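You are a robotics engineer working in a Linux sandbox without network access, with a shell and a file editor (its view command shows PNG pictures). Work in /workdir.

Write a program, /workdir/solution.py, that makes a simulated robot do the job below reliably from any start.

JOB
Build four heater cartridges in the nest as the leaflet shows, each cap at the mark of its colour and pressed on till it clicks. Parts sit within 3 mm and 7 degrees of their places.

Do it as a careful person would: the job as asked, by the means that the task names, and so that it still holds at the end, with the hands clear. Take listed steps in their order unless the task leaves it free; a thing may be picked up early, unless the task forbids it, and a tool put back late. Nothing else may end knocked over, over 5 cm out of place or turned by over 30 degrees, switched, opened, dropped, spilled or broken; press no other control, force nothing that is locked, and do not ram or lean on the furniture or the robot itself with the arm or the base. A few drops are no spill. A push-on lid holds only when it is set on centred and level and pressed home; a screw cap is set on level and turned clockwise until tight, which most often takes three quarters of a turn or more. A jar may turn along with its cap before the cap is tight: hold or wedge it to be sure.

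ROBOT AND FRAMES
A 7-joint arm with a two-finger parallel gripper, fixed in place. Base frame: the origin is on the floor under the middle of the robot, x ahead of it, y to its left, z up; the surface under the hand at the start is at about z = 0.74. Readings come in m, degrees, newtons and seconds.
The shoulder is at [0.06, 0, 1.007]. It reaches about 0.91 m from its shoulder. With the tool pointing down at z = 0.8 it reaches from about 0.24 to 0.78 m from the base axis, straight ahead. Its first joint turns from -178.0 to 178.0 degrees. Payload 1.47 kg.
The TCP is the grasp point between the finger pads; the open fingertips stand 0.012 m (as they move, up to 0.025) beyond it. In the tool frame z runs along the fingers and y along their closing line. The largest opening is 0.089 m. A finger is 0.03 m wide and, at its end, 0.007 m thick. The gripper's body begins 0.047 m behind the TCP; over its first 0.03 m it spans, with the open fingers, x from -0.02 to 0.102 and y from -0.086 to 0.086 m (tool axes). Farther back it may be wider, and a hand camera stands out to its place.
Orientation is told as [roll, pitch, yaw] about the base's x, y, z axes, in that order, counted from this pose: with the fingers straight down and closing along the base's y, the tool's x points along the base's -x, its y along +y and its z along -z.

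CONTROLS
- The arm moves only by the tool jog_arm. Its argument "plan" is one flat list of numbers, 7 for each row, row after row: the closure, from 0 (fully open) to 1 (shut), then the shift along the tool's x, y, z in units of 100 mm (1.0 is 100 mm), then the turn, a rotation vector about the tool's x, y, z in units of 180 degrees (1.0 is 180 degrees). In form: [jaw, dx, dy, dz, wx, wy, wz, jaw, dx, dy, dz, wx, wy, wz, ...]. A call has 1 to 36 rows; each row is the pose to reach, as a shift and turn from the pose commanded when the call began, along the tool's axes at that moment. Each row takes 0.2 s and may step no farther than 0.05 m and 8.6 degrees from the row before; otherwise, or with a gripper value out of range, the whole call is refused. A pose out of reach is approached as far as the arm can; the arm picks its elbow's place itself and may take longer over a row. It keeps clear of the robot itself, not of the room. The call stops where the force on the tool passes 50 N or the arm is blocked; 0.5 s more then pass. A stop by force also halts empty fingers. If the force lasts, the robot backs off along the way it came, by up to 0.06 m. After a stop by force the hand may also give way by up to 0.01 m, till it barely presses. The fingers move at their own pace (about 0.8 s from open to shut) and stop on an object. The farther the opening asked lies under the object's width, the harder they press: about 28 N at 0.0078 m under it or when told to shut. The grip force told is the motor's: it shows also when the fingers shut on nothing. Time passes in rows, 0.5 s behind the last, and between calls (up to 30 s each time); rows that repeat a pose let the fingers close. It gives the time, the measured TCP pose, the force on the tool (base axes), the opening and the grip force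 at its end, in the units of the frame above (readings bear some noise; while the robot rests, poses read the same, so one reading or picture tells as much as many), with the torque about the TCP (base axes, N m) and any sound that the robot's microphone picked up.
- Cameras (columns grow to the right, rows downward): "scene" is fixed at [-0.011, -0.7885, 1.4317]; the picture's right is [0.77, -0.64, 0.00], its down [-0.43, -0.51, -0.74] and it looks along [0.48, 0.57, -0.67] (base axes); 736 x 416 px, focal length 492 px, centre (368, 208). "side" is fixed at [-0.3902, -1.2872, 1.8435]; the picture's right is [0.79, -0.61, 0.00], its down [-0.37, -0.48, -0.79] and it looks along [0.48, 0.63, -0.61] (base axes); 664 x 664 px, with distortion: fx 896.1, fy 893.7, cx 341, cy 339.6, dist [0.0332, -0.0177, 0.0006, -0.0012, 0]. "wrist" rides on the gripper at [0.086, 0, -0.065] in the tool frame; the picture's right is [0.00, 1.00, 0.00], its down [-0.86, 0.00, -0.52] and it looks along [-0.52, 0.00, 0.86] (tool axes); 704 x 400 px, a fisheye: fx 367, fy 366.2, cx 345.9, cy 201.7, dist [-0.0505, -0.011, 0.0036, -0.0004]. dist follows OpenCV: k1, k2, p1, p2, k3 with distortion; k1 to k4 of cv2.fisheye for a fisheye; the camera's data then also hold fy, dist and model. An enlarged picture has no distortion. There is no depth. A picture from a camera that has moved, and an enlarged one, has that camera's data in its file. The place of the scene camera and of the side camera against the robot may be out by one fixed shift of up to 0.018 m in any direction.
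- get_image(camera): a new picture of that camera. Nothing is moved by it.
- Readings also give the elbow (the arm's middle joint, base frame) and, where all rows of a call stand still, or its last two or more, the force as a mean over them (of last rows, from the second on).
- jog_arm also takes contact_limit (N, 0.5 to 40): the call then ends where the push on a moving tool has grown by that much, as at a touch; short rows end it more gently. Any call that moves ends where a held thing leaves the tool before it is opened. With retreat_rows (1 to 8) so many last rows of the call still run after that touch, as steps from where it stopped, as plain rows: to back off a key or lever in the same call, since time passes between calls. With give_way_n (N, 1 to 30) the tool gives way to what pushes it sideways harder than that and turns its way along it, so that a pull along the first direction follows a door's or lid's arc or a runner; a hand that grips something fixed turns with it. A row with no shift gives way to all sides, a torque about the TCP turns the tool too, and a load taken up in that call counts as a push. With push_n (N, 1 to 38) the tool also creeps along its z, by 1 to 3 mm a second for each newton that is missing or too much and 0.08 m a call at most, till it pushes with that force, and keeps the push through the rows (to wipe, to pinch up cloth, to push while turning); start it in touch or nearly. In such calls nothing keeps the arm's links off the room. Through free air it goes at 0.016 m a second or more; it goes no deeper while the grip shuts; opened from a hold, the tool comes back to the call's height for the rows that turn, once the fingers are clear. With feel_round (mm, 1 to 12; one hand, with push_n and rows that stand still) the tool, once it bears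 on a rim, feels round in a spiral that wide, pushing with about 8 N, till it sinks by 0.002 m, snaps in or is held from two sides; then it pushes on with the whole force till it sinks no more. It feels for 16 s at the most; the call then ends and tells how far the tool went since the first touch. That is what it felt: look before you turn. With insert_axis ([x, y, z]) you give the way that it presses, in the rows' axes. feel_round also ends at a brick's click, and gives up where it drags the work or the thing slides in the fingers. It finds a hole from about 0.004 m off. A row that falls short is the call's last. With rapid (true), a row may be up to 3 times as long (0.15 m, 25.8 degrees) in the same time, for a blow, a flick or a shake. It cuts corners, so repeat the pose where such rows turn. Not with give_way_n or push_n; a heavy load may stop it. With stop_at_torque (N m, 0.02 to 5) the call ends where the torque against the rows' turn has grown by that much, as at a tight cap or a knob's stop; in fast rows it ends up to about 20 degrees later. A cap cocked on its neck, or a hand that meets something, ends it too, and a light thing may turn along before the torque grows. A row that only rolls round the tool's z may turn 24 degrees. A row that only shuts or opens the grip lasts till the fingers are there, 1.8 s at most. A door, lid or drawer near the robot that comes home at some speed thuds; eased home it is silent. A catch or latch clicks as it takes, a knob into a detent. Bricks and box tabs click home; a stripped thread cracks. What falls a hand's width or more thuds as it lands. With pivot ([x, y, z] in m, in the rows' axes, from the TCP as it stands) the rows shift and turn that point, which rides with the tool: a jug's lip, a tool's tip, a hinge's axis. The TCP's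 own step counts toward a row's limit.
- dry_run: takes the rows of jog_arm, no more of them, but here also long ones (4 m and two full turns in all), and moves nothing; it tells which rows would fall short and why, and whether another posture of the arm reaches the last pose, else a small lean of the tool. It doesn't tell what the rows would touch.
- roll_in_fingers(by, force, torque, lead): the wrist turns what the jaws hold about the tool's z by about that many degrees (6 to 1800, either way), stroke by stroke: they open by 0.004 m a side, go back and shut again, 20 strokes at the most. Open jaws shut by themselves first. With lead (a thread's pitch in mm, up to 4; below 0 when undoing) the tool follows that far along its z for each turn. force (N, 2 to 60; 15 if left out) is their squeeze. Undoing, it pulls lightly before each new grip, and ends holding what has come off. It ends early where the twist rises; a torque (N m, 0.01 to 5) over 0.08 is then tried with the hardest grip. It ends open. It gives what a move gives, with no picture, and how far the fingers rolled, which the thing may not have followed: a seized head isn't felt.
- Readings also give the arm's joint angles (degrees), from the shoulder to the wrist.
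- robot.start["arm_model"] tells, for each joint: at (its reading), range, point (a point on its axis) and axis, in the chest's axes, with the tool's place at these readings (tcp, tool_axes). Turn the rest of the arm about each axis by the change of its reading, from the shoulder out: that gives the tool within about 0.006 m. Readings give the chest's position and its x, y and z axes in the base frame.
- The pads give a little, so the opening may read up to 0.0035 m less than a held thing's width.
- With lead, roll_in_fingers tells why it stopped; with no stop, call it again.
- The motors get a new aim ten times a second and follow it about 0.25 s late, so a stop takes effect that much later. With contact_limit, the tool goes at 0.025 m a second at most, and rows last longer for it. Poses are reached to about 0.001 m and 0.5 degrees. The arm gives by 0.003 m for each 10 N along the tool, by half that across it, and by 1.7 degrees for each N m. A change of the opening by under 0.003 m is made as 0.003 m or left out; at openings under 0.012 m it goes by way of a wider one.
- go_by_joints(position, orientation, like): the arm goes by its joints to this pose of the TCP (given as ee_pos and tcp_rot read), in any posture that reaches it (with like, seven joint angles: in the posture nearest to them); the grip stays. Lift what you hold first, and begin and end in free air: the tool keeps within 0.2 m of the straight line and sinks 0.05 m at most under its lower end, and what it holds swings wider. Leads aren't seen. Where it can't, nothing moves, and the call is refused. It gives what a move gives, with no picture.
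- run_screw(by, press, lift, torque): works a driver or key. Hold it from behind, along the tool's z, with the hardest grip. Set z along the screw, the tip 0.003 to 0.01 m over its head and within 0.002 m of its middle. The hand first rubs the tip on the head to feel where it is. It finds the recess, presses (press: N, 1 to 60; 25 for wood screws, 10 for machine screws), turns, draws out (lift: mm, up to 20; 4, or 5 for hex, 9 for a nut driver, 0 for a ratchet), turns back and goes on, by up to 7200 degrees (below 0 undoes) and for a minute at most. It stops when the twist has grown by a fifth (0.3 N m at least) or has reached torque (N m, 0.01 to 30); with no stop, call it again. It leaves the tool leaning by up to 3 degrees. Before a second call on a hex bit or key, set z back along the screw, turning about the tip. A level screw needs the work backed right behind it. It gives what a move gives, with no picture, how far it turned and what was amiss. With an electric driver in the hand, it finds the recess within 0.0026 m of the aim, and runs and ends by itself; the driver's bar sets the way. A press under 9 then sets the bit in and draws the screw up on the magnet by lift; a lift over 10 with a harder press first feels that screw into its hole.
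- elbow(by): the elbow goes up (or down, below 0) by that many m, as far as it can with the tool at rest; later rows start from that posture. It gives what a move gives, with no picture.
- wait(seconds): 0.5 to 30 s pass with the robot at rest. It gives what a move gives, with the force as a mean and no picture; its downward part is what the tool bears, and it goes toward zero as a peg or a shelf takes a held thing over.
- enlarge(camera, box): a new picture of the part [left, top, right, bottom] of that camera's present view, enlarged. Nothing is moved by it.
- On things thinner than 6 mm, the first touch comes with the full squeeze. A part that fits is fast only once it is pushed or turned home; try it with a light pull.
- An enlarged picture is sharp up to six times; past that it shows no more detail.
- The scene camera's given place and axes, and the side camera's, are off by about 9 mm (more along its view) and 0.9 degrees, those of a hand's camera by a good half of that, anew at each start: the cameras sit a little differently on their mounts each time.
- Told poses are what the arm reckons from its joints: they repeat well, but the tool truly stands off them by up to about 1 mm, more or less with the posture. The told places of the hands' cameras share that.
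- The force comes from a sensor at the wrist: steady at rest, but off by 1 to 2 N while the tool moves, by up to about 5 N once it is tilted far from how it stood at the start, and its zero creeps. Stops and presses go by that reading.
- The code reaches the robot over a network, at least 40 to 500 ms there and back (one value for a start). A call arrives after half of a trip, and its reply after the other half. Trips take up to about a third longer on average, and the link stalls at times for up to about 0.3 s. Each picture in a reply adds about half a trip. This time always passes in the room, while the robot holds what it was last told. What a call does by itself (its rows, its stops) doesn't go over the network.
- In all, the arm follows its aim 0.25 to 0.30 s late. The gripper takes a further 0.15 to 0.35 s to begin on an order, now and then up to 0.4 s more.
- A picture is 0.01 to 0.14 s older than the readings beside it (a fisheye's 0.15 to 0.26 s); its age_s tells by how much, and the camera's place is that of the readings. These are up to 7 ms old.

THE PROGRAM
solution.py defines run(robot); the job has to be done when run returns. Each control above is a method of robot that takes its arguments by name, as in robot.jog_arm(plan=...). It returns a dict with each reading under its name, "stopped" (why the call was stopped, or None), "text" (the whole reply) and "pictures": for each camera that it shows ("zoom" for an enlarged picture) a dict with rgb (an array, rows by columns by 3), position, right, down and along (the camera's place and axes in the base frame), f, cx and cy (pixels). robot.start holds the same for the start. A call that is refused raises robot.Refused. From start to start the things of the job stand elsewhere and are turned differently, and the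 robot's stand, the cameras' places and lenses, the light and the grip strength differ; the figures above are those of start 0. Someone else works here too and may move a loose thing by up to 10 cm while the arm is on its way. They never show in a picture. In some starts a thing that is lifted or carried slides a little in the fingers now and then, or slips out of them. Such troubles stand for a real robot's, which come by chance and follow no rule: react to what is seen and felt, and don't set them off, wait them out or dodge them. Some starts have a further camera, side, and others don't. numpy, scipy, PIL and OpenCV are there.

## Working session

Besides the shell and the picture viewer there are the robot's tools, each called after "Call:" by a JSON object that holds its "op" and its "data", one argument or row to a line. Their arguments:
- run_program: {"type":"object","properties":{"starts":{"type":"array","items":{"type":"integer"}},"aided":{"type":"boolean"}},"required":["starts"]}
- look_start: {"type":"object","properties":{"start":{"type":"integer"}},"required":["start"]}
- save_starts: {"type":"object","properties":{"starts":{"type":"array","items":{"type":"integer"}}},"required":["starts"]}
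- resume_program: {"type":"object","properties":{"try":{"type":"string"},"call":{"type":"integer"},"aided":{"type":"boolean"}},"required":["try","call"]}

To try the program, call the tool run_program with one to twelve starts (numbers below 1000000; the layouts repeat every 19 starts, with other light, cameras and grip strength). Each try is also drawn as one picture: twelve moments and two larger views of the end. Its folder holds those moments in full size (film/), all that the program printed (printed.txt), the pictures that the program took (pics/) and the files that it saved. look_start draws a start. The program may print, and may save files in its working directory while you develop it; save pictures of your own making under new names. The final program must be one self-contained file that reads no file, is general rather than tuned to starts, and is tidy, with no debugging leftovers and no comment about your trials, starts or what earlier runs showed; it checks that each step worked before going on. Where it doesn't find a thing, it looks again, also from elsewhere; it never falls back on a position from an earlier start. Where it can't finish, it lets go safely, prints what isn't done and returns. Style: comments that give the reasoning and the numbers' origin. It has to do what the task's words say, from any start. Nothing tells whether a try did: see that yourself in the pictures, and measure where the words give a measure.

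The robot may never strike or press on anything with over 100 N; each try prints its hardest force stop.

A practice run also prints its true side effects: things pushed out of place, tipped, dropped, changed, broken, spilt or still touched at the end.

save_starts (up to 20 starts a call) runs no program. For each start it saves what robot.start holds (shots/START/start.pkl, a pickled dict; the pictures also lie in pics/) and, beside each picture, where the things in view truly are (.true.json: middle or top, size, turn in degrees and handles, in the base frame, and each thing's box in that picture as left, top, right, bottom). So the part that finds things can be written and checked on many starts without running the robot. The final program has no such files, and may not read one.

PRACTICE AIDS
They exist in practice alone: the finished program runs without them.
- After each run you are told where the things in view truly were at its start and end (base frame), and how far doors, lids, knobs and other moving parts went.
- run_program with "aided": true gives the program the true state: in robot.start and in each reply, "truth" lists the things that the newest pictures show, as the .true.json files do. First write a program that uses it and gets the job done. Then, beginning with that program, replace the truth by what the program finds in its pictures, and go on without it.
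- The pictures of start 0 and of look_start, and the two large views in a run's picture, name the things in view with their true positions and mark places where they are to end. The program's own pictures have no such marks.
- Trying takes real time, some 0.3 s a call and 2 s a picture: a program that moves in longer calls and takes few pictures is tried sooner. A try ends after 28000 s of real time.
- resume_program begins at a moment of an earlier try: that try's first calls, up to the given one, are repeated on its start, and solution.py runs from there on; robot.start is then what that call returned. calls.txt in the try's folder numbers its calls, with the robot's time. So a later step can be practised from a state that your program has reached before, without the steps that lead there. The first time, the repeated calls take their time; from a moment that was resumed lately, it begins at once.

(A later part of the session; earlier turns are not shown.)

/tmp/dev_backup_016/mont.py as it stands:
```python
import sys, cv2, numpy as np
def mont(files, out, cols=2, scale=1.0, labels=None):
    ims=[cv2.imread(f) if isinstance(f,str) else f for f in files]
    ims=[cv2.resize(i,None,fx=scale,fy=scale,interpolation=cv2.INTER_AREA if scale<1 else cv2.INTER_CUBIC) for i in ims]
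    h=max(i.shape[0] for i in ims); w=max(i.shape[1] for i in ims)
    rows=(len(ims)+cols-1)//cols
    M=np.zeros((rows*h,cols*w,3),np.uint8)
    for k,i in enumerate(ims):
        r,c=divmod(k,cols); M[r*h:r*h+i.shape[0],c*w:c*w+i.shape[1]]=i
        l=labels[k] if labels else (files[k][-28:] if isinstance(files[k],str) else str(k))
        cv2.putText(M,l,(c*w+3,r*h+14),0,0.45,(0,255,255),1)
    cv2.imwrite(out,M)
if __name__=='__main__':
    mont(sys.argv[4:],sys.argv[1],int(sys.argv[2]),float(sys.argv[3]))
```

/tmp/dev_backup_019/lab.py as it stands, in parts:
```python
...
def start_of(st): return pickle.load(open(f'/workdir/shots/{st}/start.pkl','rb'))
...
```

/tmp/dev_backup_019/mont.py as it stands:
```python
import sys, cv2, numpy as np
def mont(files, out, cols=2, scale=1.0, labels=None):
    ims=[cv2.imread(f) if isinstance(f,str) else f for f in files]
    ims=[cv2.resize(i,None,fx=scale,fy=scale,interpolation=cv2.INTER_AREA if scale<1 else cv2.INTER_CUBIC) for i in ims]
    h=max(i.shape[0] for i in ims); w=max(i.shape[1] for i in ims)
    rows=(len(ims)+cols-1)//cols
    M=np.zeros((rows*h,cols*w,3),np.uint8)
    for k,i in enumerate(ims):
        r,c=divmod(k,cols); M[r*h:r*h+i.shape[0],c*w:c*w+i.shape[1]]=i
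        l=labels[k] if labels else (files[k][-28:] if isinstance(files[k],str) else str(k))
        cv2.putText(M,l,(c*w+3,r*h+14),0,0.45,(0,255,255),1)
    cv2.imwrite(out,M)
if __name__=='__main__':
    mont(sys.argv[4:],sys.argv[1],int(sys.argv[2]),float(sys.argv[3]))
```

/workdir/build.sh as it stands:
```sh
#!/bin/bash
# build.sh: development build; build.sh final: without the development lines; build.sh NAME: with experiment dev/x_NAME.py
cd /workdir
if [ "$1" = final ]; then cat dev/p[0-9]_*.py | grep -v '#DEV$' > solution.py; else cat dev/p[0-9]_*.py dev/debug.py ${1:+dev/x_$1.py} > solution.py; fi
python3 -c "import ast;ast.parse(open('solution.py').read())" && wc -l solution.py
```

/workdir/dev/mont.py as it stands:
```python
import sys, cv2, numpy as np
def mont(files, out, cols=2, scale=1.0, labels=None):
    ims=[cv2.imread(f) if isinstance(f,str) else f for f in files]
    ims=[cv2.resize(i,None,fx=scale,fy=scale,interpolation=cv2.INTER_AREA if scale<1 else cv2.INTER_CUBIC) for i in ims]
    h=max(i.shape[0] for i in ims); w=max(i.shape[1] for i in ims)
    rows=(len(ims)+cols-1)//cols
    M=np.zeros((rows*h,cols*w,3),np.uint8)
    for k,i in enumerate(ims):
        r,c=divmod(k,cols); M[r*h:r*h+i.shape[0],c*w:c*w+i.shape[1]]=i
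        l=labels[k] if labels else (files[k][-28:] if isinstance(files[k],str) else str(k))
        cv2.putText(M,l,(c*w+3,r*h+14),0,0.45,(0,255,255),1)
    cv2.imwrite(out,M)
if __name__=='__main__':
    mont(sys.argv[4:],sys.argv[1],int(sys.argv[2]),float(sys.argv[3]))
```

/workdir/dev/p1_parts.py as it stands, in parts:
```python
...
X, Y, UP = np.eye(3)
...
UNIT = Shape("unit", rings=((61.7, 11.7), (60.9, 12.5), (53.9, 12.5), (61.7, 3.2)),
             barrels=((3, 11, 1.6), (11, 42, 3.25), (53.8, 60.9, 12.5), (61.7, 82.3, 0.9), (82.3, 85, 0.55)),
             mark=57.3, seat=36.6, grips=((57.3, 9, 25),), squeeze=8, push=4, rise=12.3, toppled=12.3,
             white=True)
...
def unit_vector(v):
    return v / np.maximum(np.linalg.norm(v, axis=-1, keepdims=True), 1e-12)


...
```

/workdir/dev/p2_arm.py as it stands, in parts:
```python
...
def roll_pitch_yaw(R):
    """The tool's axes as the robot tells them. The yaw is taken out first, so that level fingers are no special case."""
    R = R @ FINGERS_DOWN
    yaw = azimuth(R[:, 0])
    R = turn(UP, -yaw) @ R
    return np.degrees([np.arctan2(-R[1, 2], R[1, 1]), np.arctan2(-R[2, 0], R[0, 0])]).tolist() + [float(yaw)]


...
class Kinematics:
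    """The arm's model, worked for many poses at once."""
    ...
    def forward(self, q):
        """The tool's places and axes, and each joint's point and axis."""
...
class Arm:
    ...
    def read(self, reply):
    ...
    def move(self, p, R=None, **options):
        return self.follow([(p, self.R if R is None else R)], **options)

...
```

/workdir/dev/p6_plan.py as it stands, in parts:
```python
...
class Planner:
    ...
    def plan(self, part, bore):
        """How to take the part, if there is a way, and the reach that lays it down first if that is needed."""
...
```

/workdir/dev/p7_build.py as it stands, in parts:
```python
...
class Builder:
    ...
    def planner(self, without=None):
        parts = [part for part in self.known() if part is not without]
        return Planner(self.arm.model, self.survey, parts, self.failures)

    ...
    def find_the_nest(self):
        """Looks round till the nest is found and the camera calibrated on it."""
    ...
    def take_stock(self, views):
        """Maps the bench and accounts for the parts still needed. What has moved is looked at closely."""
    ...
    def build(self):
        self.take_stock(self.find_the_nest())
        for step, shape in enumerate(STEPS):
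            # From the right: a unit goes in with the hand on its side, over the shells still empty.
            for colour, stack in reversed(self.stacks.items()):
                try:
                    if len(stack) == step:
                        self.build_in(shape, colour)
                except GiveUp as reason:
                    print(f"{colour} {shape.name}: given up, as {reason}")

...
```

```bash
cd /workdir; grep -n -E "go_by_joints no|trouble|STOP|CASE|RAKED|LAID" runs/022_start3/log.txt | cut -c1-260; grep -h "go_by_joints no" runs/0{15,16,19,20,21,22}*/log.txt | cut -c1-230 | head -30
```

```text
8:    go_by_joints no: it found no way there; nothing moved [ 0.552 -0.438  0.876] [  0.  56. 165.] [-60.  40.   0. 103. -77. -37.  45.]
10:CASE cap nest 0 axis [0. 0. 1.] pick 0.5
24:RAKED cap [10. 40.  0.] axis [0. 0. 1.] pick 0.5
27:    go_by_joints no: it found no way there; nothing moved [ 0.332 -0.353  0.913] [ -0.  56. 150.] [-79.   5.   0. 157. -61. -46.  19.]
29:CASE contact in -22 axis [-0.03  0.17 -0.98] pick 3.6
43:RAKED contact [-36.  18.  -0.] axis [-0.04  0.14 -0.99] pick 2.9
46:    go_by_joints no: it found no way there; nothing moved [0.436 0.137 0.99 ] [  -0.   -0. -160.] [ 20. -14.  -0. 128.   0.  66.   0.]
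47:    go_by_joints no: it found no way there; nothing moved [0.257 0.506 0.875] [ -0.  -8. -30.] [ 72.  20.   0. 106. -10.  56. -73.]
48:trouble the arm was stopped on its way: the arm fell short
57:CASE contact out -22 axis [ 0.07  0.09 -0.99] pick 2.2
71:RAKED contact [20. 34. -1.] axis [-0. -0. -1.] pick 3.4
74:trouble the contact is not in the fingers
80:CASE contact nest 90 axis [0. 0. 1.] pick 0.0
94:RAKED contact [-20. -37.   0.] axis [0. 0. 1.] pick 0.0
98:CASE contact corner 90 axis [0. 0. 1.] pick 0.0
112:RAKED contact [ 2. 40.  0.] axis [0. 0. 1.] pick 0.0
116:CASE contact nest -22 axis [-0.07 -0.1  -0.99] pick 1.8
122:RAKED contact [ 0.  0. -0.] axis [-0.05 -0.1  -0.99] pick 1.8
124:trouble the contact is no longer where it was seen
129:    go_by_joints no: it found no way there; nothing moved [ 0.327 -0.407  0.916] [ -0.  56. 150.] [-83.  12.   0. 145. -70. -45.  26.]
131:CASE cap corner 0 axis [-0. -0. -1.] pick 3.0
145:RAKED cap [-1. 46.  0.] axis [-0. -0. -1.] pick 3.2
149:LAID [ 1.   -0.01 -0.  ]
152:trouble the arm did not get to where it was sent
    go_by_joints no: it found no way there; nothing moved [ 0.475 -0.217  0.948] [  0.  60. 180.] [-56.   7.  -0. 148. -73. -49.  28.]
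    go_by_joints no: it found no way there; nothing moved [ 0.503 -0.084  1.013] [-0. 80. 60.] [ 16.  33.  -0.  89. -53. 121. 137.]
    go_by_joints no: it found no way there; nothing moved [0.518 0.224 0.975] [  -0.   60. -140.] [  8.   1.   0. 150. -50. -37.  26.]
    go_by_joints no: it found no way there; nothing moved [0.473 0.274 0.975] [  -0.   60. -170.] [ 59.   4.  -0. 144.  71. -44. -35.]
    go_by_joints no: it found no way there; nothing moved [0.443 0.336 0.937] [ -0.  70. 110.] [ 63.  45.  -0.  75. -48. 113. 137.]
    go_by_joints no: it found no way there; nothing moved [0.517 0.224 1.014] [  -0.   60. -140.] [  6.  -5.  -0. 146. -64. -33.  41.]
    go_by_joints no: it found no way there; nothing moved [0.441 0.334 1.006] [  0.  80. 120.] [ 67.  37.  -0.  84. -60. 115. 131.]
    go_by_joints no: it found no way there; nothing moved [0.475 0.406 1.013] [  -0.   60. -140.] [ 52.   3.   0. 140.  26. -24. -18.]
    go_by_joints no: it found no way there; nothing moved [0.437 0.446 1.016] [   0.   60. -130.] [ 50.   2.   0. 140.  -1. -22.   1.]
    go_by_joints no: it found no way there; nothing moved [ 0.475 -0.217  0.989] [  0.  60. 180.] [-57.   1.  -0. 144. -82. -47.  41.]
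    go_by_joints no: it found no way there; nothing moved [ 0.503 -0.089  1.013] [ 0. 80. 50.] [ 13.  40.   0.  77. -49. 128. 137.]
    go_by_joints no: it found no way there; nothing moved [-0.029  0.536  0.976] [  0.  77. 180.] [124.  44.   0.  77. -60. 111. 130.]
    go_by_joints no: it found no way there; nothing moved [0.03  0.583 0.952] [  0.  70. 180.] [115.  44.   0.  76. -60. 100. 127.]
    go_by_joints no: it found no way there; nothing moved [0.03  0.583 0.887] [  0.  70. 180.] [115.  50.  -0.  76. -59.  97. 132.]
    go_by_joints no: it found no way there; nothing moved [0.404 0.129 0.957] [ -0. -30.  90.] [  4. -22.   0. 144.  35.  60.  76.]
    go_by_joints no: it found no way there; nothing moved [-0.056  0.557  0.958] [  -0.   80. -170.] [126.  45.  -0.  80. -66. 105. 130.]
    go_by_joints no: it found no way there; nothing moved [0.404 0.128 0.957] [ -0. -30.  90.] [  4. -22.   0. 144.  35.  60.  76.]
    go_by_joints no: it found no way there; nothing moved [-0.056  0.557  0.958] [  -0.   80. -170.] [126.  45.  -0.  80. -66. 105. 130.]
    go_by_joints no: it found no way there; nothing moved [0.404 0.128 0.957] [ -0. -30.  90.] [  4. -22.   0. 144.  35.  60.  76.]
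    go_by_joints no: it found no way there; nothing moved [-0.056  0.557  0.958] [  -0.   80. -170.] [126.  45.  -0.  80. -66. 105. 130.]
    go_by_joints no: it found no way there; nothing moved [-0.056  0.557  0.893] [  -0.   80. -170.] [126.  51.   0.  79. -65. 103. 135.]
    go_by_joints no: it found no way there; nothing moved [-0.016  0.539  0.872] [ -0. -50. -20.] [113.  48.  -0.  69. -34. 100. -41.]
    go_by_joints no: it found no way there; nothing moved [-0.017  0.539  0.872] [  0. -50. -20.] [113.  49.  -0.  69. -35. 100. -41.]
    go_by_joints no: it found no way there; nothing moved [0.556 0.189 0.985] [  -0.   60. -160.] [ 22.  -2.  -0. 152.   4. -30.  -2.]
    go_by_joints no: it found no way there; nothing moved [0.442 0.305 0.978] [   0.   60. -120.] [ 14.   1.  -0. 147. -69. -42.  34.]
    go_by_joints no: it found no way there; nothing moved [ 0.181 -0.345  1.04 ] [ -0.  23. 109.] [-71. -41.  -0. 148.   0.  50.  -0.]
    go_by_joints no: it found no way there; nothing moved [ 0.18  -0.346  1.039] [ -0.  23. 109.] [-71. -41.   0. 148.   0.  50.  -0.]
    go_by_joints no: it found no way there; nothing moved [0.377 0.38  0.94 ] [  0.  80. 120.] [ 74.  48.   0.  76. -53. 118. 138.]
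    go_by_joints no: it found no way there; nothing moved [ 0.471 -0.209  0.973] [  0.  60. 180.] [-56.   2.  -0. 148. -78. -48.  35.]
    go_by_joints no: it found no way there; nothing moved [ 0.471 -0.209  0.973] [  0.  60. 180.] [-56.   2.  -0. 148. -78. -48.  35.]
```

```bash
cd /workdir; ls runs/022_start3; grep -n -i -B1 -A2 "refus\|go_by" runs/022_start3/calls.txt | sed -n 60,100p | cut -c1-200; grep -c "go_by_joints no" runs/0{15,16,19,20}*/log.txt
```

```text
calls.txt
film
film.png
log.txt
pics
printed.txt
reads.txt
shots.pkl
solution.py
60-60 72.4 s get_image
61:61 75.0 s go_by_joints
62-62 76.2 s wait
63-63 76.4 s get_image
64:64 97.3 s go_by_joints
65-65 98.5 s wait
66-66 98.8 s enlarge
67:67 101.0 s go_by_joints
68-68 102.2 s wait
69-69 102.5 s enlarge
--
72-72 107.6 s enlarge
73:73 109.1 s go_by_joints
74-74 110.3 s wait
75-75 110.6 s enlarge
76:76 113.9 s go_by_joints
77-77 115.2 s wait
78-78 115.4 s enlarge
79:79 117.5 s go_by_joints
80-80 118.7 s wait
81-81 119.0 s enlarge
82:82 121.4 s go_by_joints
83-83 122.7 s wait
84-84 122.9 s enlarge
85:85 124.4 s go_by_joints
86-86 125.6 s jog_arm
87-87 126.8 s wait
--
89-89 130.0 s jog_arm
90:90 131.7 s go_by_joints
91-91 132.8 s jog_arm
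92-92 134.1 s wait
--
111-111 171.6 s jog_arm
112:112 173.9 s go_by_joints
113-113 175.2 s wait
114-114 175.4 s enlarge
--
118-118 184.7 s jog_arm
119:119 187.2 s go_by_joints
120-120 188.6 s jog_arm
runs/015_start10/log.txt:0
runs/015_start11/log.txt:2
runs/015_start12/log.txt:0
runs/015_start13/log.txt:0
runs/015_start14/log.txt:0
runs/015_start15/log.txt:3
runs/015_start16/log.txt:0
runs/015_start17/log.txt:2
runs/015_start18/log.txt:2
runs/015_start3/log.txt:0
runs/015_start8/log.txt:2
runs/015_start9/log.txt:0
runs/016_start12/log.txt:0
runs/016_start13/log.txt:0
runs/016_start16/log.txt:0
runs/016_start9/log.txt:0
runs/019_start10/log.txt:10
runs/019_start12/log.txt:4
runs/019_start13/log.txt:5
runs/019_start14/log.txt:3
runs/019_start9/log.txt:3
runs/020_start47/log.txt:1
runs/020_start48/log.txt:2
runs/020_start50/log.txt:4
runs/020_start51/log.txt:3
runs/020_start52/log.txt:1
runs/020_start54/log.txt:2
```

```bash
cd /workdir; cat > /tmp/ref.py <<'E'
exec(open('dev/lab.py').read())
import re
for d in sorted(glob.glob('runs/0[12][059]_start*')+glob.glob('runs/02[12]_start*')):
    if not os.path.exists(d+'/log.txt') or not os.path.exists(d+'/reads.txt') or d.startswith('runs/010'): continue
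    st=int(d.split('start')[1]); K=Kinematics(start_of(st%19)); R=np.loadtxt(d+'/reads.txt'); i=0
    for l in open(d+'/log.txt'):
        if 'go_by_joints no' not in l: continue
        P,O,Q=[np.array(x.split(),float) for x in re.findall(r'\[([^\]]*)\]',l)]
        hit=[j for j in range(i+1,len(R)) if np.linalg.norm(R[j,1:4]-P)<0.004]
        if not hit: print(d[5:],'never',Q); continue
        i=hit[0]; s=i-1
        q0=R[s,7:14]; ps,Rs=K.forward(np.radians(np.linspace(q0,Q,40)))[:2]
        u=unit_vector(ps[-1]-ps[0]); dev=np.linalg.norm(np.cross(ps-ps[0],u),axis=1).max(); sink=min(ps[0,2],ps[-1,2])-ps[:,2].min()
        print(d[5:],q0.round().astype(int),'->',Q.astype(int),'got',R[i,7:14].round().astype(int),f'dev {dev:.2f} sink {sink:.3f}')
E
python3 /tmp/ref.py | cut -c1-190
```

```text
015_start11 [ 54  11   4 111 -10  75 -26] -> [-56   7   0 148 -73 -49  28] got [-17  10 -39 147 -72 -54  30] dev 0.21 sink 0.019
015_start11 [-14   9   1 105  -3  56 -63] -> [ 16  33   0  89 -53 121 137] got [ 32  34 -22  91 -46 114 131] dev 0.07 sink 0.049
015_start15 [88 36  3 68 -1 94  2] -> [  8   1   0 150 -50 -37  26] got [ 102  -33  -84  133 -154    3  116] dev 0.18 sink 0.022
015_start15 [  6  -2   2 121   6  78  17] -> [ 59   4   0 144  71 -44 -35] got [ 67   4  -8 144  71 -44 -34] dev 0.06 sink 0.015
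015_start15 [ 82  50 -40  75 -20  97  73] -> [ 63  45   0  75 -48 113 137] got [ 95  57 -52  78 -18  98 118] dev 0.02 sink 0.012
015_start17 [ 17  -3   2 115   9  83  29] -> [  6  -5   0 146 -64 -33  41] got [-19  -5  24 145 -65 -34  43] dev 0.15 sink 0.022
015_start17 [ 17  -2   2 116   3  65 -78] -> [ 67  37   0  84 -60 115 131] got [ 70  37  -5  84 -58 113 130] dev 0.04 sink 0.034
015_start18 [ 33   7   3 104 -16  78 -55] -> [ 52   3   0 140  26 -24 -18] got [ 90   3 -40 140  20 -23 -11] dev 0.05 sink 0.033
015_start18 [ 50   5   2 107 -12  83 -35] -> [ 50   2   0 140  -1 -22   1] got [105   4 -60 140 -15 -23  15] dev 0.06 sink 0.034
015_start8 [-27 -18  -2 135   3  81  12] -> [-57   1   0 144 -82 -47  41] got [-38   1 -19 144 -82 -47  41] dev 0.14 sink 0.014
015_start8 [ 10  37   1  80 -47 126 125] -> [ 13  40   0  77 -49 128 137] got [ 14  39  -2  78 -49 127 136] dev 0.00 sink 0.000
019_start10 [ 54   2   5 116   0  62 -60] -> [124  44   0  77 -60 111 130] got [106  47  28  76 -75 123 134] dev 0.04 sink 0.034
019_start10 never [115.  44.   0.  76. -60. 100. 127.]
019_start10 [106  50 -10  52 -16 105  43] -> [115  50   0  76 -59  97 132] got [106  51  14  75 -67 103 134] dev 0.02 sink 0.000
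019_start10 [ 88   2   6 144   6 -26  -4] -> [  4 -22   0 144  35  60  76] got [113 -39 -87 115 166 -55 -62] dev 0.14 sink 0.021
019_start10 [ 27  -8   5 133  -9  60 -53] -> [126  45   0  80 -66 105 130] got [105  49  32  79 -84 120 133] dev 0.11 sink 0.003
019_start10 [ 99  -1   2 147   1 -26   0] -> [  4 -22   0 144  35  60  76] got [ -5 -22   9 144  38  62  74] dev 0.16 sink 0.023
019_start10 [ 27  -8   6 133 -10  61 -52] -> [126  45   0  80 -66 105 130] got [106  49  32  79 -83 119 134] dev 0.11 sink 0.003
019_start10 [ 93  -1   6 147  -1 -26   1] -> [  4 -22   0 144  35  60  76] got [ -9 -22  12 144  39  63  73] dev 0.16 sink 0.024
019_start10 [ 27  -8   5 133  -9  60 -52] -> [126  45   0  80 -66 105 130] got [106  49  32  79 -84 119 133] dev 0.11 sink 0.004
019_start10 [108  58  29  77 -83 116 140] -> [126  51   0  79 -65 103 135] got [108  55  29  78 -83 117 139] dev 0.00 sink 0.000
019_start12 [ 91 -11  -4 124  -2  44   1] -> [113  48   0  69 -34 100 -41] got [104  49  15  68 -42 104 -37] dev 0.01 sink 0.000
019_start12 [105  52  14  69 -43 101 -35] -> [113  49   0  69 -35 100 -41] got [105  49  15  68 -43 104 -37] dev 0.00 sink 0.000
019_start12 [ 72  20   5  91 -14  82 -41] -> [ 22  -2   0 152   4 -30  -2] got [ 34  -2 -11 152   7 -31  -4] dev 0.11 sink 0.033
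019_start12 [11 38  0 68 16 83 60] -> [ 14   1   0 147 -69 -42  34] got [ 113  -36  -80  131 -176   -5  133] dev 0.04 sink 0.013
019_start13 [-44 -41  -1 148  -1  50   0] -> [-71 -41   0 148   0  50   0] got [-26 -50 -34 145 -37  60  30] dev 0.01 sink 0.000
019_start13 [-45 -41   0 148  -1  50   1] -> [-71 -41   0 148   0  50   0] got [-58 -41 -11 147 -10  51   8] dev 0.01 sink 0.000
019_start13 [  6 -21   1 147 -11  54 -90] -> [ 74  48   0  76 -53 118 138] got [ 66  49  14  76 -60 124 141] dev 0.06 sink 0.000
019_start13 [  -1    4    2  119  -25   52 -126] -> [-56   2   0 148 -78 -48  35] got [-56   2   0 147 -78 -48  36] dev 0.10 sink 0.000
019_start13 never [-56.   2.  -0. 148. -78. -48.  35.]
019_start14 [ 55  -4   2 143 -28  45 -69] -> [124  50   0  79 -60  95 134] got [107  52  25  79 -75 106 138] dev 0.08 sink 0.000
019_start14 [64 14  4 99 10 82 34] -> [  6   0   0 147 -67 -40  36] got [ 103  -35  -80  131 -165   -3  124] dev 0.11 sink 0.023
019_start14 [ 19 -28   0 149  20  55  99] -> [ 73   3   0 146  74 -46 -35] got [ 25   6  48 145  74 -50 -37] dev 0.04 sink 0.000
019_start9 [  20    3    6  132  -39   22 -101] -> [ 89   1   0 154  -1 -35   1] got [152   4 -66 154  -8 -36   7] dev 0.09 sink 0.004
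019_start9 [ 86  -6   2 153  -3 -26   2] -> [  1 -14   0 137  35  61  73] got [-15 -15  15 137  38  64  70] dev 0.14 sink 0.028
019_start9 [ 54   3   0 118  26  53  71] -> [115  42   0  75 -55 109 129] got [108  43  11  74 -60 113 131] dev 0.06 sink 0.056
020_start47 [ 26   2   2 110   9  84  28] -> [ 25  -2   0 146 -11 -24   8] got [ 13  -2  10 146 -15 -24  11] dev 0.06 sink 0.037
020_start48 [  33   37    3   67  -12   96 -165] -> [  8   5   0 151 -45 -41  19] got [-22   6  30 151 -44 -39  16] dev 0.14 sink 0.040
020_start48 [ 72  13   6 102  -5  83  -9] -> [  9   1   0 149 -62 -41  31] got [ -5   1  14 149 -61 -40  30] dev 0.12 sink 0.022
020_start50 [ 26 -11   2 131  -1  58  31] -> [  -6   38    0   87   66  105 -130] got [  -9   38    4   87   65  104 -129] dev 0.03 sink 0.023
020_start50 [ 43  38   2  68 -26  86 -62] -> [ 43  -5   0 143  72 -18 -56] got [ -42  -10   78  127  142   -9 -126] dev 0.11 sink 0.014
020_start50 [11 38  0 67 16 84 60] -> [ 10   0   0 149 -61 -40  31] got [ 105  -32  -78  132 -174   -2  138] dev 0.05 sink 0.014
020_start50 [  7 -24   3 157  15  32 145] -> [ 15   8   0 151 -58 -47  20] got [-37  13  54 153 -52 -40   9] dev 0.10 sink 0.000
020_start51 [ 34  14   2 101  10  80  32] -> [-56   1   0 147 -78 -47  36] got [  44  -42  -86  136 -145   -8   90] dev 0.18 sink 0.019
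020_start51 [ -78  -30   74  143  163    3 -147] -> [ 15   9   0 150  79 -53 -24] got [ -90  -50   87  136  176  -10 -114] dev 0.04 sink 0.018
020_start51 [ 50  17   4  98 -12  81 -33] -> [ 25   5   0 142  96 -57 -39] got [ 20   6   4 141  95 -58 -39] dev 0.19 sink 0.016
020_start52 [ 38 -10   3 136  20  61  62] -> [  8   6   0 149 -56 -44  23] got [-27   8  36 150 -54 -41  19] dev 0.06 sink 0.020
020_start54 [ 10  38  12  81 -44  17  56] -> [ 44  42   0  48 -22 110 -49] got [ 33  46  26  45 -38 115 -44] dev 0.02 sink 0.006
020_start54 [ 42  36   3  70 -18  81 -63] -> [ 37   0   0 151  -4 -31   2] got [108   1 -72 151  -7 -32   5] dev 0.03 sink 0.020
021_start2 [-35   5   0 122 -25  54 -81] -> [ 85  45   0  75 -54 107 132] got [ 62  52  39  73 -76 123 139] dev 0.21 sink 0.005
021_start5 [ 68  33   1 100 -43  93 146] -> [ 58   6   0 133 -42  48 -61] got [ 38   7  21 133 -45  50 -59] dev 0.01 sink 0.001
022_start1 [-4 26  0 96  0 58 -4] -> [ 10  43   0  97  89 -43 -50] got [  44   59  -58   86  176  -20 -113] dev 0.15 sink 0.000
022_start1 [ -31   47    2   77   58   70 -113] -> [ 54   9   0 103   0  46   0] got [ 47   8   7 103  -2  46   1] dev 0.11 sink 0.000
022_start13 [ 25  10  36 125 -39  70 -14] -> [ 64  18   0 113 -36  57 -64] got [ 26  24  43 111 -51  67 -55] dev 0.01 sink 0.003
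022_start13 [-58   9  -2 113   0  58   0] -> [-22  11   0 148  83 -51 -25] got [-131  -48   91  135  176  -12 -112] dev 0.16 sink 0.014
022_start13 [-48 -39   0 147   0  49   0] -> [-73 -39   0 147   0  49   0] got [-59 -40 -12 146 -11  50   9] dev 0.01 sink 0.000
022_start13 [-47 -41   0 147   0  52   0] -> [-73 -41   0 147   0  53   0] got [-92 -42  15 146  15  54 -13] dev 0.01 sink 0.000
022_start13 [-46 -40   0 146   1  54  -1] -> [-72 -40   0 146   0  54   0] got [-57 -41 -12 146 -11  55   9] dev 0.01 sink 0.000
022_start3 [-49   2  -3 128   0  50 -12] -> [-60  40   0 103 -77 -37  45] got [ -93   54   54   89 -170  -12  116] dev 0.12 sink 0.000
022_start3 [-46 -26  -3 148  -1  57   2] -> [-79   5   0 157 -61 -46  19] got [-54   6 -26 157 -61 -48  20] dev 0.06 sink 0.012
022_start3 [-17  -1  -3 143 100 -45 -50] -> [ 20 -14   0 128   0  66   0] got [ 145  -41  -93   98  139  -82 -142] dev 0.22 sink 0.000
022_start3 never [ 72.  20.   0. 106. -10.  56. -73.]
022_start3 [-53   2  -4 121   0  57   3] -> [-83  12   0 145 -70 -45  26] got [-125   16   43  146  -69  -36   20] dev 0.12 sink 0.009
022_start7 [-54 -19  -5 132  -2  44   2] -> [-31 -42   0 148   0  51   0] got [-46 -43  12 148  12  52 -10] dev 0.02 sink 0.000
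```

```bash
cd /workdir; cat > dev/x_swing.py <<'E'

# experiment: where does go_by_joints refuse?
def _build(self):
    arm = self.arm; K = arm.model; rb = arm.robot._r
    def to(q, like=True):
        p, R = [v[0] for v in K.forward(np.radians([q]))[:2]]
        try:
            arm.read(rb.go_by_joints(position=p.tolist(), orientation=roll_pitch_yaw(R), **({'like': list(map(float, q))} if like else {}))); return True
        except rb.Refused as e:
            return False
    home = np.array([10, -20, 0, 120, 0, 70, 0.])
    for a, b in [([6,-2,2,121,6,78,17], [59,4,0,144,71,-44,-35]), ([17,-3,2,115,9,83,29], [6,-5,0,146,-64,-33,41]), ([50,5,2,107,-12,83,-35], [50,2,0,140,-1,-22,1]),
                 ([26,2,2,110,9,84,28], [25,-2,0,146,-11,-24,8]), ([11,30,0,68,16,83,60], [14,1,0,147,-69,-42,34]), ([-4,20,0,96,0,58,-4], [10,33,0,97,89,-43,-50]),
                 ([-14,9,1,105,-3,56,-63], [16,33,0,89,-53,121,137]), ([17,-2,2,116,3,65,-78], [67,37,0,84,-60,115,131]), ([-44,-41,-1,148,-1,50,0], [-71,-41,0,148,0,50,0]),
                 ([10,30,12,81,-44,17,56], [44,36,0,48,-22,110,-49]), ([68,25,1,100,-43,93,146], [58,0,0,133,-42,48,-61])]:
        a, b = np.array(a, float), np.array(b, float)
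        h = to(home); s = to(a); print('case', a, b, 'home', h, 'start', s)
        if to(b): print('  direct ok', np.degrees(arm.joints).round(), 'back', to(a)); continue
        res = []
        for t in np.arange(1, 9) / 8:
            ok = to(a + t * (b - a)); res.append(f"{'ok' if ok else 'NO'}:{np.abs(np.degrees(arm.joints) - (a + t * (b - a))).max():.0f}")
        print('  pieces', ' '.join(res), np.degrees(arm.joints).round(), 'back', to(a))
Builder.build = _build
Builder.put_down = lambda self: None
E
./build.sh swing
```

```text
1968 solution.py
```

Call:
{"op": "run_program", "data": {
  "starts": [0],
  "aided": true
}}

```text
start 0: the program ran to its end; ended at 138 s after 54 calls; force stops 0; side effects: none; picture: runs/023_start0/film.png
truly, at the start (base frame, m): large shell middle [0.473, 0.223, 0.775], turned -97.0 degrees; large wick middle [0.397, 0.232, 0.766], turned -97.0 degrees; large unit middle [0.435, -0.156, 0.75], turned -172.0 degrees; brass contact middle [0.359, -0.436, 0.75], turned -90.0 degrees; large shell middle [0.47, 0.169, 0.775], turned -97.0 degrees; large wick middle [0.387, 0.179, 0.766], turned -97.0 degrees; large unit middle [0.375, -0.304, 0.75], turned -101.0 degrees; brass contact middle [0.351, -0.49, 0.75], turned -90.0 degrees; large shell middle [0.456, 0.116, 0.775], turned -97.0 degrees; large wick middle [0.378, 0.126, 0.766], turned -97.0 degrees; large unit middle [0.408, -0.235, 0.75], turned 43.0 degrees; brass contact middle [0.355, -0.544, 0.75], turned -90.0 degrees; large shell middle [0.455, 0.062, 0.775], turned -97.0 degrees; large wick middle [0.378, 0.072, 0.766], turned -97.0 degrees; large unit middle [0.561, -0.306, 0.75], turned 179.0 degrees; brass contact middle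 [0.356, -0.598, 0.75], turned -90.0 degrees
truly, at the end (base frame, m): large shell middle [0.473, 0.223, 0.775], turned -97.0 degrees; large wick middle [0.397, 0.232, 0.766], turned -97.0 degrees; large unit middle [0.435, -0.156, 0.75], turned -172.0 degrees; brass contact middle [0.359, -0.436, 0.75], turned -90.0 degrees; large shell middle [0.47, 0.169, 0.775], turned -97.0 degrees; large wick middle [0.387, 0.179, 0.766], turned -97.0 degrees; large unit middle [0.375, -0.304, 0.75], turned -101.0 degrees; brass contact middle [0.351, -0.49, 0.75], turned -90.0 degrees; large shell middle [0.456, 0.116, 0.775], turned -97.0 degrees; large wick middle [0.378, 0.126, 0.766], turned -97.0 degrees; large unit middle [0.408, -0.235, 0.75], turned 43.0 degrees; brass contact middle [0.355, -0.544, 0.75], turned -90.0 degrees; large shell middle [0.455, 0.062, 0.775], turned -97.0 degrees; large wick middle [0.378, 0.072, 0.766], turned -97.0 degrees; large unit middle [0.561, -0.306, 0.75], turned 179.0 degrees; brass contact middle [0.356, -0.598, 0.75], turned -90.0 degrees
4 Not done: the green cartridge lacks its shell, wick, unit, contact, cap.
Not done: the blue cartridge lacks its shell, wick, unit, contact, cap. [57s cpu 0s 102 MB]
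```

```bash
cd /workdir; cat runs/023_start0/log.txt | cut -c1-170
```

```text
case [  6.  -2.   2. 121.   6.  78.  17.] [ 59.   4.   0. 144.  71. -44. -35.] home True start True
  direct ok [ 55.   4.   4. 144.  71. -44. -35.] back True
case [ 17.  -3.   2. 115.   9.  83.  29.] [  6.  -5.   0. 146. -64. -33.  41.] home True start True
  direct ok [ 13.  -5.  -7. 146. -64. -32.  40.] back True
case [ 50.   5.   2. 107. -12.  83. -35.] [ 50.   2.   0. 140.  -1. -22.   1.] home True start True
  direct ok [ 45.   2.   5. 140.   0. -22.  -0.] back True
case [ 26.   2.   2. 110.   9.  84.  28.] [ 25.  -2.   0. 146. -11. -24.   8.] home True start True
  direct ok [ 17.  -2.   8. 146. -11. -24.   8.] back True
case [11. 30.  0. 68. 16. 83. 60.] [ 14.   1.   0. 147. -69. -42.  34.] home True start True
  direct ok [  8.   1.   5. 147. -69. -42.  34.] back True
case [-4. 20.  0. 96.  0. 58. -4.] [ 10.  33.   0.  97.  89. -43. -50.] home True start True
  direct ok [ 10.  33.  -0.  97.  89. -43. -50.] back True
case [-14.   9.   1. 105.  -3.  56. -63.] [ 16.  33.   0.  89. -53. 121. 137.] home True start True
  direct ok [ 17.  33.  -2.  89. -53. 120. 137.] back True
case [ 17.  -2.   2. 116.   3.  65. -78.] [ 67.  37.   0.  84. -60. 115. 131.] home True start True
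  direct ok [ 68.  37.  -2.  84. -59. 114. 130.] back True
case [-44. -41.  -1. 148.  -1.  50.   0.] [-71. -41.   0. 148.   0.  50.   0.] home True start True
  pieces ok:1 ok:2 ok:1 ok:1 ok:1 NO:4 NO:7 NO:11 [-60. -41.  -1. 148.  -1.  50.   0.] back True
case [ 10.  30.  12.  81. -44.  17.  56.] [ 44.  36.   0.  48. -22. 110. -49.] home True start True
  direct ok [ 43.  35.   1.  49. -23. 110. -48.] back True
case [ 68.  25.   1. 100. -43.  93. 146.] [ 58.   0.   0. 133. -42.  48. -61.] home True start True
  direct ok [ 53.  -0.   4. 133. -42.  48. -61.] back True
Not done: the red cartridge lacks its shell, wick, unit, contact, cap.
Not done: the yellow cartridge lacks its shell, wick, unit, contact, cap.
Not done: the green cartridge lacks its shell, wick, unit, contact, cap.
Not done: the blue cartridge lacks its shell, wick, unit, contact, cap.
```

```bash
cd /workdir; sed -i "s/print(d\[5:\],q0.round.*/print(d[5:],q0.round().astype(int),'->',Q.astype(int),R[s,1:4].round(2),R[s,4:7].round(),P.round(2),O,f'gap {R[s,-2]*1e3:.0f} {R[s,-1]:.0f}N')/" /tmp/ref.py; python3 /tmp/ref.py | tr -s ' ' | cut -c1-190 | grep -v 019_start10
```

```text
015_start11 [ 54 11 4 111 -10 75 -26] -> [-56 7 0 148 -73 -49 28] [0.33 0.36 0.92] [ 0. -19. -92.] [ 0.48 -0.22 0.95] [ 0. 60. 180.] gap 24 17N
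015_start11 [-14 9 1 105 -3 56 -63] -> [ 16 33 0 89 -53 121 137] [ 0.6 -0.13 0.99] [ 10. 2. -128.] [ 0.5 -0.08 1.01] [-0. 80. 60.] gap 25 19N
015_start15 [88 36 3 68 -1 94 2] -> [ 8 1 0 150 -50 -37 26] [0.06 0.56 0.94] [ 0. -18. -92.] [0.52 0.22 0.98] [ -0. 60. -140.] gap 24 27N
015_start15 [ 6 -2 2 121 6 78 17] -> [ 59 4 0 144 71 -44 -35] [0.43 0.07 0.95] [ 0. -18. 169.] [0.47 0.27 0.98] [ -0. 60. -170.] gap 25 27N
015_start15 [ 82 50 -40 75 -20 97 73] -> [ 63 45 0 75 -48 113 137] [0.48 0.32 0.93] [ 52. 34. 172.] [0.44 0.34 0.94] [ -0. 70. 110.] gap 24 28N
015_start17 [ 17 -3 2 115 9 83 29] -> [ 6 -5 0 146 -64 -33 41] [0.42 0.17 0.99] [ 0. -18. 168.] [0.52 0.22 1.01] [ -0. 60. -140.] gap 25 20N
015_start17 [ 17 -2 2 116 3 65 -78] -> [ 67 37 0 84 -60 115 131] [0.5 0.16 0.98] [ 0. 2. -85.] [0.44 0.33 1.01] [ 0. 80. 120.] gap 24 19N
015_start18 [ 33 7 3 104 -16 78 -55] -> [ 52 3 0 140 26 -24 -18] [0.48 0.23 0.99] [ -0. -18. -84.] [0.48 0.41 1.01] [ -0. 60. -140.] gap 25 27N
015_start18 [ 50 5 2 107 -12 83 -35] -> [ 50 2 0 140 -1 -22 1] [0.37 0.31 0.99] [ 0. -18. -91.] [0.44 0.45 1.02] [ 0. 60. -130.] gap 24 27N
015_start8 [-27 -18 -2 135 3 81 12] -> [-57 1 0 144 -82 -47 41] [ 0.33 -0.13 0.96] [ 0. -18. 138.] [ 0.48 -0.22 0.99] [ 0. 60. 180.] gap 25 25N
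015_start8 [ 10 37 1 80 -47 126 125] -> [ 13 40 0 77 -49 128 137] [ 0.5 -0.1 1.01] [42. 71. 92.] [ 0.5 -0.09 1.01] [ 0. 80. 50.] gap 25 22N
019_start12 [ 91 -11 -4 124 -2 44 1] -> [113 48 0 69 -34 100 -41] [0.08 0.51 1.04] [ 0. 23. -93.] [-0.02 0.54 0.87] [ -0. -50. -20.] gap 42 0N
019_start12 [105 52 14 69 -43 101 -35] -> [113 49 0 69 -35 100 -41] [-0.02 0.54 0.84] [ -0. -50. -20.] [-0.02 0.54 0.87] [ 0. -50. -20.] gap 42 0N
019_start12 [ 72 20 5 91 -14 82 -41] -> [ 22 -2 0 152 4 -30 -2] [0.23 0.49 0.96] [ -0. -17. -59.] [0.56 0.19 0.98] [ -0. 60. -160.] gap 24 28N
019_start12 [11 38 0 68 16 83 60] -> [ 14 1 0 147 -69 -42 34] [0.65 0.18 0.94] [ -0. -17. 128.] [0.44 0.3 0.98] [ 0. 60. -120.] gap 25 28N
019_start13 [-44 -41 -1 148 -1 50 0] -> [-71 -41 0 148 0 50 0] [ 0.32 -0.26 1.04] [ -0. 23. 135.] [ 0.18 -0.34 1.04] [ -0. 23. 109.] gap 89 0N
019_start13 [-45 -41 0 148 -1 50 1] -> [-71 -41 0 148 0 50 0] [ 0.32 -0.26 1.04] [ 0. 23. 135.] [ 0.18 -0.35 1.04] [ -0. 23. 109.] gap 89 0N
019_start13 [ 6 -21 1 147 -11 54 -90] -> [ 74 48 0 76 -53 118 138] [0.41 0.01 0.92] [ -0. -9. -77.] [0.38 0.38 0.94] [ 0. 80. 120.] gap 19 5N
019_start13 [ -1 4 2 119 -25 52 -126] -> [-56 2 0 148 -78 -48 35] [ 0.57 -0.06 0.95] [-10. -18. -36.] [ 0.47 -0.21 0.97] [ 0. 60. 180.] gap 25 28N
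019_start13 never [-56. 2. -0. 148. -78. -48. 35.]
019_start14 [ 55 -4 2 143 -28 45 -69] -> [124 50 0 79 -60 95 134] [0.32 0.29 0.85] [ -0. -20. -34.] [-0.06 0.57 0.87] [ -0. 70. -170.] gap 19 4N
019_start14 [64 14 4 99 10 82 34] -> [ 6 0 0 147 -67 -40 36] [0.21 0.46 0.96] [ 0. -18. -149.] [0.49 0.25 0.99] [ 0. 60. -130.] gap 24 27N
019_start14 [ 19 -28 0 149 20 55 99] -> [ 73 3 0 146 74 -46 -35] [0.37 0.16 0.95] [ 0. -17. 89.] [0.4 0.34 0.97] [ -0. 60. -160.] gap 25 27N
019_start9 [ 20 3 6 132 -39 22 -101] -> [ 89 1 0 154 -1 -35 1] [0.55 0.23 0.92] [ 11. -29. -22.] [0.06 0.52 0.96] [ -0. 60. -90.] gap 29 28N
019_start9 [ 86 -6 2 153 -3 -26 2] -> [ 1 -14 0 137 35 61 73] [0.06 0.53 1. ] [ 0. 60. -90.] [0.44 0.11 0.96] [ -0. -30. 90.] gap 29 27N
019_start9 [ 54 3 0 118 26 53 71] -> [115 42 0 75 -55 109 129] [0.31 0.45 0.96] [-11. -20. 149.] [0.04 0.54 0.97] [ 0. 70. 170.] gap 28 28N
020_start47 [ 26 2 2 110 9 84 28] -> [ 25 -2 0 146 -11 -24 8] [0.41 0.23 0.99] [ 0. -18. 178.] [0.55 0.26 1.02] [ -0. 60. -150.] gap 24 28N
020_start48 [ 33 37 3 67 -12 96 -165] -> [ 8 5 0 151 -45 -41 19] [0.54 0.29 0.95] [-15. 16. 20.] [0.52 0.22 0.95] [ -0. 60. -140.] gap 25 27N
020_start48 [ 72 13 6 102 -5 83 -9] -> [ 9 1 0 149 -62 -41 31] [0.18 0.44 0.95] [ 0. -18. -93.] [0.48 0.26 0.98] [ 0. 60. -130.] gap 24 27N
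020_start50 [ 26 -11 2 131 -1 58 31] -> [ -6 38 0 87 66 105 -130] [0.43 0.19 0.96] [ 0. 2. 177.] [0.58 0.18 0.99] [ 0. 80. -70.] gap 25 17N
020_start50 [ 43 38 2 68 -26 86 -62] -> [ 43 -5 0 143 72 -18 -56] [0.56 0.35 0.94] [ 0. -27. -69.] [0.52 0.23 0.97] [ -0. 50. -160.] gap 25 16N
020_start50 [11 38 0 67 16 84 60] -> [ 10 0 0 149 -61 -40 31] [0.65 0.18 0.94] [ -0. -18. 128.] [0.48 0.27 0.98] [ 0. 60. -130.] gap 25 16N
020_start50 [ 7 -24 3 157 15 32 145] -> [ 15 8 0 151 -58 -47 20] [0.42 0.08 0.91] [ 0. -18. 33.] [0.44 0.3 0.94] [ 0. 60. -120.] gap 25 17N
020_start51 [ 34 14 2 101 10 80 32] -> [-56 1 0 147 -78 -47 36] [0.42 0.31 0.95] [ 0. -19. -180.] [ 0.47 -0.21 0.98] [ 0. 60. 180.] gap 24 16N
020_start51 [ -78 -30 74 143 163 3 -147] -> [ 15 9 0 150 79 -53 -24] [ 0.5 -0.11 0.93] [ 25. 50. -177.] [ 0.48 -0.13 0.93] [ -0. 60. 130.] gap 24 17N
020_start51 [ 50 17 4 98 -12 81 -33] -> [ 25 5 0 142 96 -57 -39] [0.39 0.37 0.95] [ 0. -18. -89.] [ 0.48 -0.08 0.98] [ -0. 60. 130.] gap 24 16N
020_start52 [ 38 -10 3 136 20 61 62] -> [ 8 6 0 149 -56 -44 23] [0.3 0.29 0.92] [ 0. -18. 148.] [0.49 0.25 0.95] [ 0. 60. -130.] gap 24 27N
020_start54 [ 10 38 12 81 -44 17 56] -> [ 44 42 0 48 -22 110 -49] [0.8 0.26 0.99] [-15. 47. 171.] [0.53 0.32 1.02] [ -0. -30. -90.] gap 25 27N
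020_start54 [ 42 36 3 70 -18 81 -63] -> [ 37 0 0 151 -4 -31 2] [0.54 0.38 0.95] [ 0. -18. -68.] [0.48 0.34 0.98] [ -0. 60. -140.] gap 25 27N
021_start2 [-35 5 0 122 -25 54 -81] -> [ 85 45 0 75 -54 107 132] [ 0.41 -0.33 0.92] [ 0. -20. -120.] [0.31 0.48 0.94] [ 0. 70. 140.] gap 19 4N
021_start5 [ 68 33 1 100 -43 93 146] -> [ 58 6 0 133 -42 48 -61] [0.37 0.34 0.87] [ -0. 60. 119.] [0.36 0.32 0.85] [ 0. -30. -30.] gap 19 5N
022_start1 [-4 26 0 96 0 58 -4] -> [ 10 43 0 97 89 -43 -50] [ 0.64 -0.04 0.88] [ 0. -0. -180.] [ 0.69 -0.11 0.87] [ 0. 56. 135.] gap 13 18N
022_start1 [ -31 47 2 77 58 70 -113] -> [ 54 9 0 103 0 46 0] [ 0.71 -0.17 0.87] [ -7. 54. -129.] [0.42 0.49 1.04] [ 0. 23. -126.] gap 88 0N
022_start13 [ 25 10 36 125 -39 70 -14] -> [ 64 18 0 113 -36 57 -64] [0.36 0.29 0.88] [ 18. -29. -88.] [0.37 0.41 0.87] [ -0. -30. -30.] gap 32 28N
022_start13 [-58 9 -2 113 0 58 0] -> [-22 11 0 148 83 -51 -25] [ 0.32 -0.43 0.93] [ -0. -0. 120.] [ 0.3 -0.36 0.91] [-0. 56. 90.] gap 13 18N
022_start13 [-48 -39 0 147 0 49 0] -> [-73 -39 0 147 0 49 0] [ 0.31 -0.28 1.04] [ 0. 23. 132.] [ 0.17 -0.36 1.04] [ -0. 23. 107.] gap 89 0N
022_start13 [-47 -41 0 147 0 52 0] -> [-73 -41 0 147 0 53 0] [ 0.31 -0.26 1.04] [ 0. 21. 133.] [ 0.16 -0.35 1.04] [ 0. 21. 107.] gap 88 0N
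022_start13 [-46 -40 0 146 1 54 -1] -> [-72 -40 0 146 0 54 0] [ 0.31 -0.26 1.04] [ -0. 20. 135.] [ 0.17 -0.34 1.04] [ -0. 20. 108.] gap 89 0N
022_start3 [-49 2 -3 128 0 50 -12] -> [-60 40 0 103 -77 -37 45] [ 0.34 -0.36 0.89] [ 0. -0. 140.] [ 0.55 -0.44 0.88] [ 0. 56. 165.] gap 33 21N
022_start3 [-46 -26 -3 148 -1 57 2] -> [-79 5 0 157 -61 -46 19] [ 0.28 -0.24 0.93] [ 0. 0. 130.] [ 0.33 -0.35 0.91] [ -0. 56. 150.] gap 13 19N
022_start3 [-17 -1 -3 143 100 -45 -50] -> [ 20 -14 0 128 0 66 0] [ 0.32 -0.34 0.96] [-2. 51. 93.] [0.44 0.14 0.99] [ -0. -0. -160.] gap 13 27N
022_start3 never [ 72. 20. 0. 106. -10. 56. -73.]
022_start3 [-53 2 -4 121 0 57 3] -> [-83 12 0 145 -70 -45 26] [ 0.31 -0.4 0.93] [ 0. 0. 120.] [ 0.33 -0.41 0.92] [ -0. 56. 150.] gap 34 22N
022_start7 [-54 -19 -5 132 -2 44 2] -> [-31 -42 0 148 0 51 0] [ 0.3 -0.4 1.04] [ 0. 23. 121.] [ 0.37 -0.19 1.04] [ 0. 23. 149.] gap 89 0N
```

```bash
cd /workdir; python3 - <<'E'
s=open('dev/x_swing.py').read()
s=s.replace("    home = np.array(", """    self.take_stock(self.find_the_nest())
    part = [p for p in self.loose if p.shape is UNIT][0]
    pick, laying = self.planner(without=part).plan(part, self.nest.bores['red']); self.pick(part, pick); arm.move(arm.p + 0.15 * UP)
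    home = np.array(""")
s=s.replace("np.degrees(arm.joints).round(), 'back', to(a))\n","np.degrees(arm.joints).round(), 'back', to(a), arm.gap)\n")
open('dev/x_swing.py','w').write(s)
E
./build.sh swing; cat /tmp/stock.txt | tail -16
```

```text
1971 solution.py
012_start2 20 ['un0.60', 'un0.54', 'un0.52', 'un0.52'] [] 14s
014_start1 20 ['un0.52', 'un0.52', 'un0.49', 'un0.45'] [] 12s
014_start4 20 ['un0.56', 'un0.56', 'un0.55', 'un0.51'] [] 14s
014_start5 20 ['un0.59', 'un0.56', 'un0.51', 'un0.48'] [] 18s
014_start6 20 ['un0.57', 'un0.57', 'un0.56', 'un0.54'] [] 18s
014_start7 20 ['un0.57', 'un0.55', 'un0.49', 'un0.48'] [] 18s
015_start11 20 ['un0.64', 'un0.50', 'un0.43', 'un0.38'] [] 17s
015_start15 20 ['un0.58', 'un0.56', 'un0.55', 'un0.49'] [] 18s
015_start17 20 ['un0.57', 'un0.56', 'un0.56', 'un0.54'] [] 17s
015_start18 20 ['un0.60', 'un0.58', 'un0.58', 'un0.57'] [] 17s
015_start3 20 ['un0.57', 'un0.54', 'un0.52', 'un0.48'] [] 17s
015_start8 20 ['un0.60', 'un0.60', 'un0.56', 'un0.55'] [] 15s
016_start12 20 ['un0.59', 'un0.58', 'un0.58', 'un0.56'] [] 15s
016_start13 20 ['un0.55', 'un0.54', 'un0.53', 'un0.45'] [] 14s
016_start16 20 ['un0.58', 'un0.55', 'un0.53', 'un0.52'] [] 16s
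016_start9 20 ['un0.59', 'un0.54', 'un0.53', 'un0.52'] [] 15s
```

Call:
{"op": "run_program", "data": {
  "starts": [0]
}}

```text
start 0: the program ran to its end; ended at 261 s after 214 calls; force stops 0; side effects: none; picture: runs/024_start0/film.png
truly, at the start (base frame, m): large shell middle [0.473, 0.223, 0.775], turned -97.0 degrees; large wick middle [0.397, 0.232, 0.766], turned -97.0 degrees; large unit middle [0.435, -0.156, 0.75], turned -172.0 degrees; brass contact middle [0.359, -0.436, 0.75], turned -90.0 degrees; large shell middle [0.47, 0.169, 0.775], turned -97.0 degrees; large wick middle [0.387, 0.179, 0.766], turned -97.0 degrees; large unit middle [0.375, -0.304, 0.75], turned -101.0 degrees; brass contact middle [0.351, -0.49, 0.75], turned -90.0 degrees; large shell middle [0.456, 0.116, 0.775], turned -97.0 degrees; large wick middle [0.378, 0.126, 0.766], turned -97.0 degrees; large unit middle [0.408, -0.235, 0.75], turned 43.0 degrees; brass contact middle [0.355, -0.544, 0.75], turned -90.0 degrees; large shell middle [0.455, 0.062, 0.775], turned -97.0 degrees; large wick middle [0.378, 0.072, 0.766], turned -97.0 degrees; large unit middle [0.561, -0.306, 0.75], turned 179.0 degrees; brass contact middle [0.356, -0.598, 0.75], turned -90.0 degrees
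truly, at the end (base frame, m): large shell middle [0.473, 0.223, 0.775], turned -97.0 degrees; large wick middle [0.397, 0.232, 0.766], turned -97.0 degrees; large unit middle [0.639, 0.238, 0.75], turned 105.0 degrees; brass contact middle [0.359, -0.436, 0.75], turned -90.0 degrees; large shell middle [0.47, 0.169, 0.775], turned -97.0 degrees; large wick middle [0.387, 0.179, 0.766], turned -97.0 degrees; large unit middle [0.375, -0.304, 0.75], turned -101.0 degrees; brass contact middle [0.351, -0.49, 0.75], turned -90.0 degrees; large shell middle [0.456, 0.116, 0.775], turned -97.0 degrees; large wick middle [0.378, 0.126, 0.766], turned -97.0 degrees; large unit middle [0.408, -0.235, 0.75], turned 43.0 degrees; brass contact middle [0.355, -0.544, 0.75], turned -90.0 degrees; large shell middle [0.455, 0.062, 0.775], turned -97.0 degrees; large wick middle [0.378, 0.072, 0.766], turned -97.0 degrees; large unit middle [0.561, -0.306, 0.75], turned 179.0 degrees; brass contact middle [0.356, -0.598, 0.75], turned -90.0 degrees
4 Not done: the green cartridge lacks its shell, wick, unit, contact, cap.
Not done: the blue cartridge lacks its shell, wick, unit, contact, cap. [198s cpu 26s 393 MB]
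```

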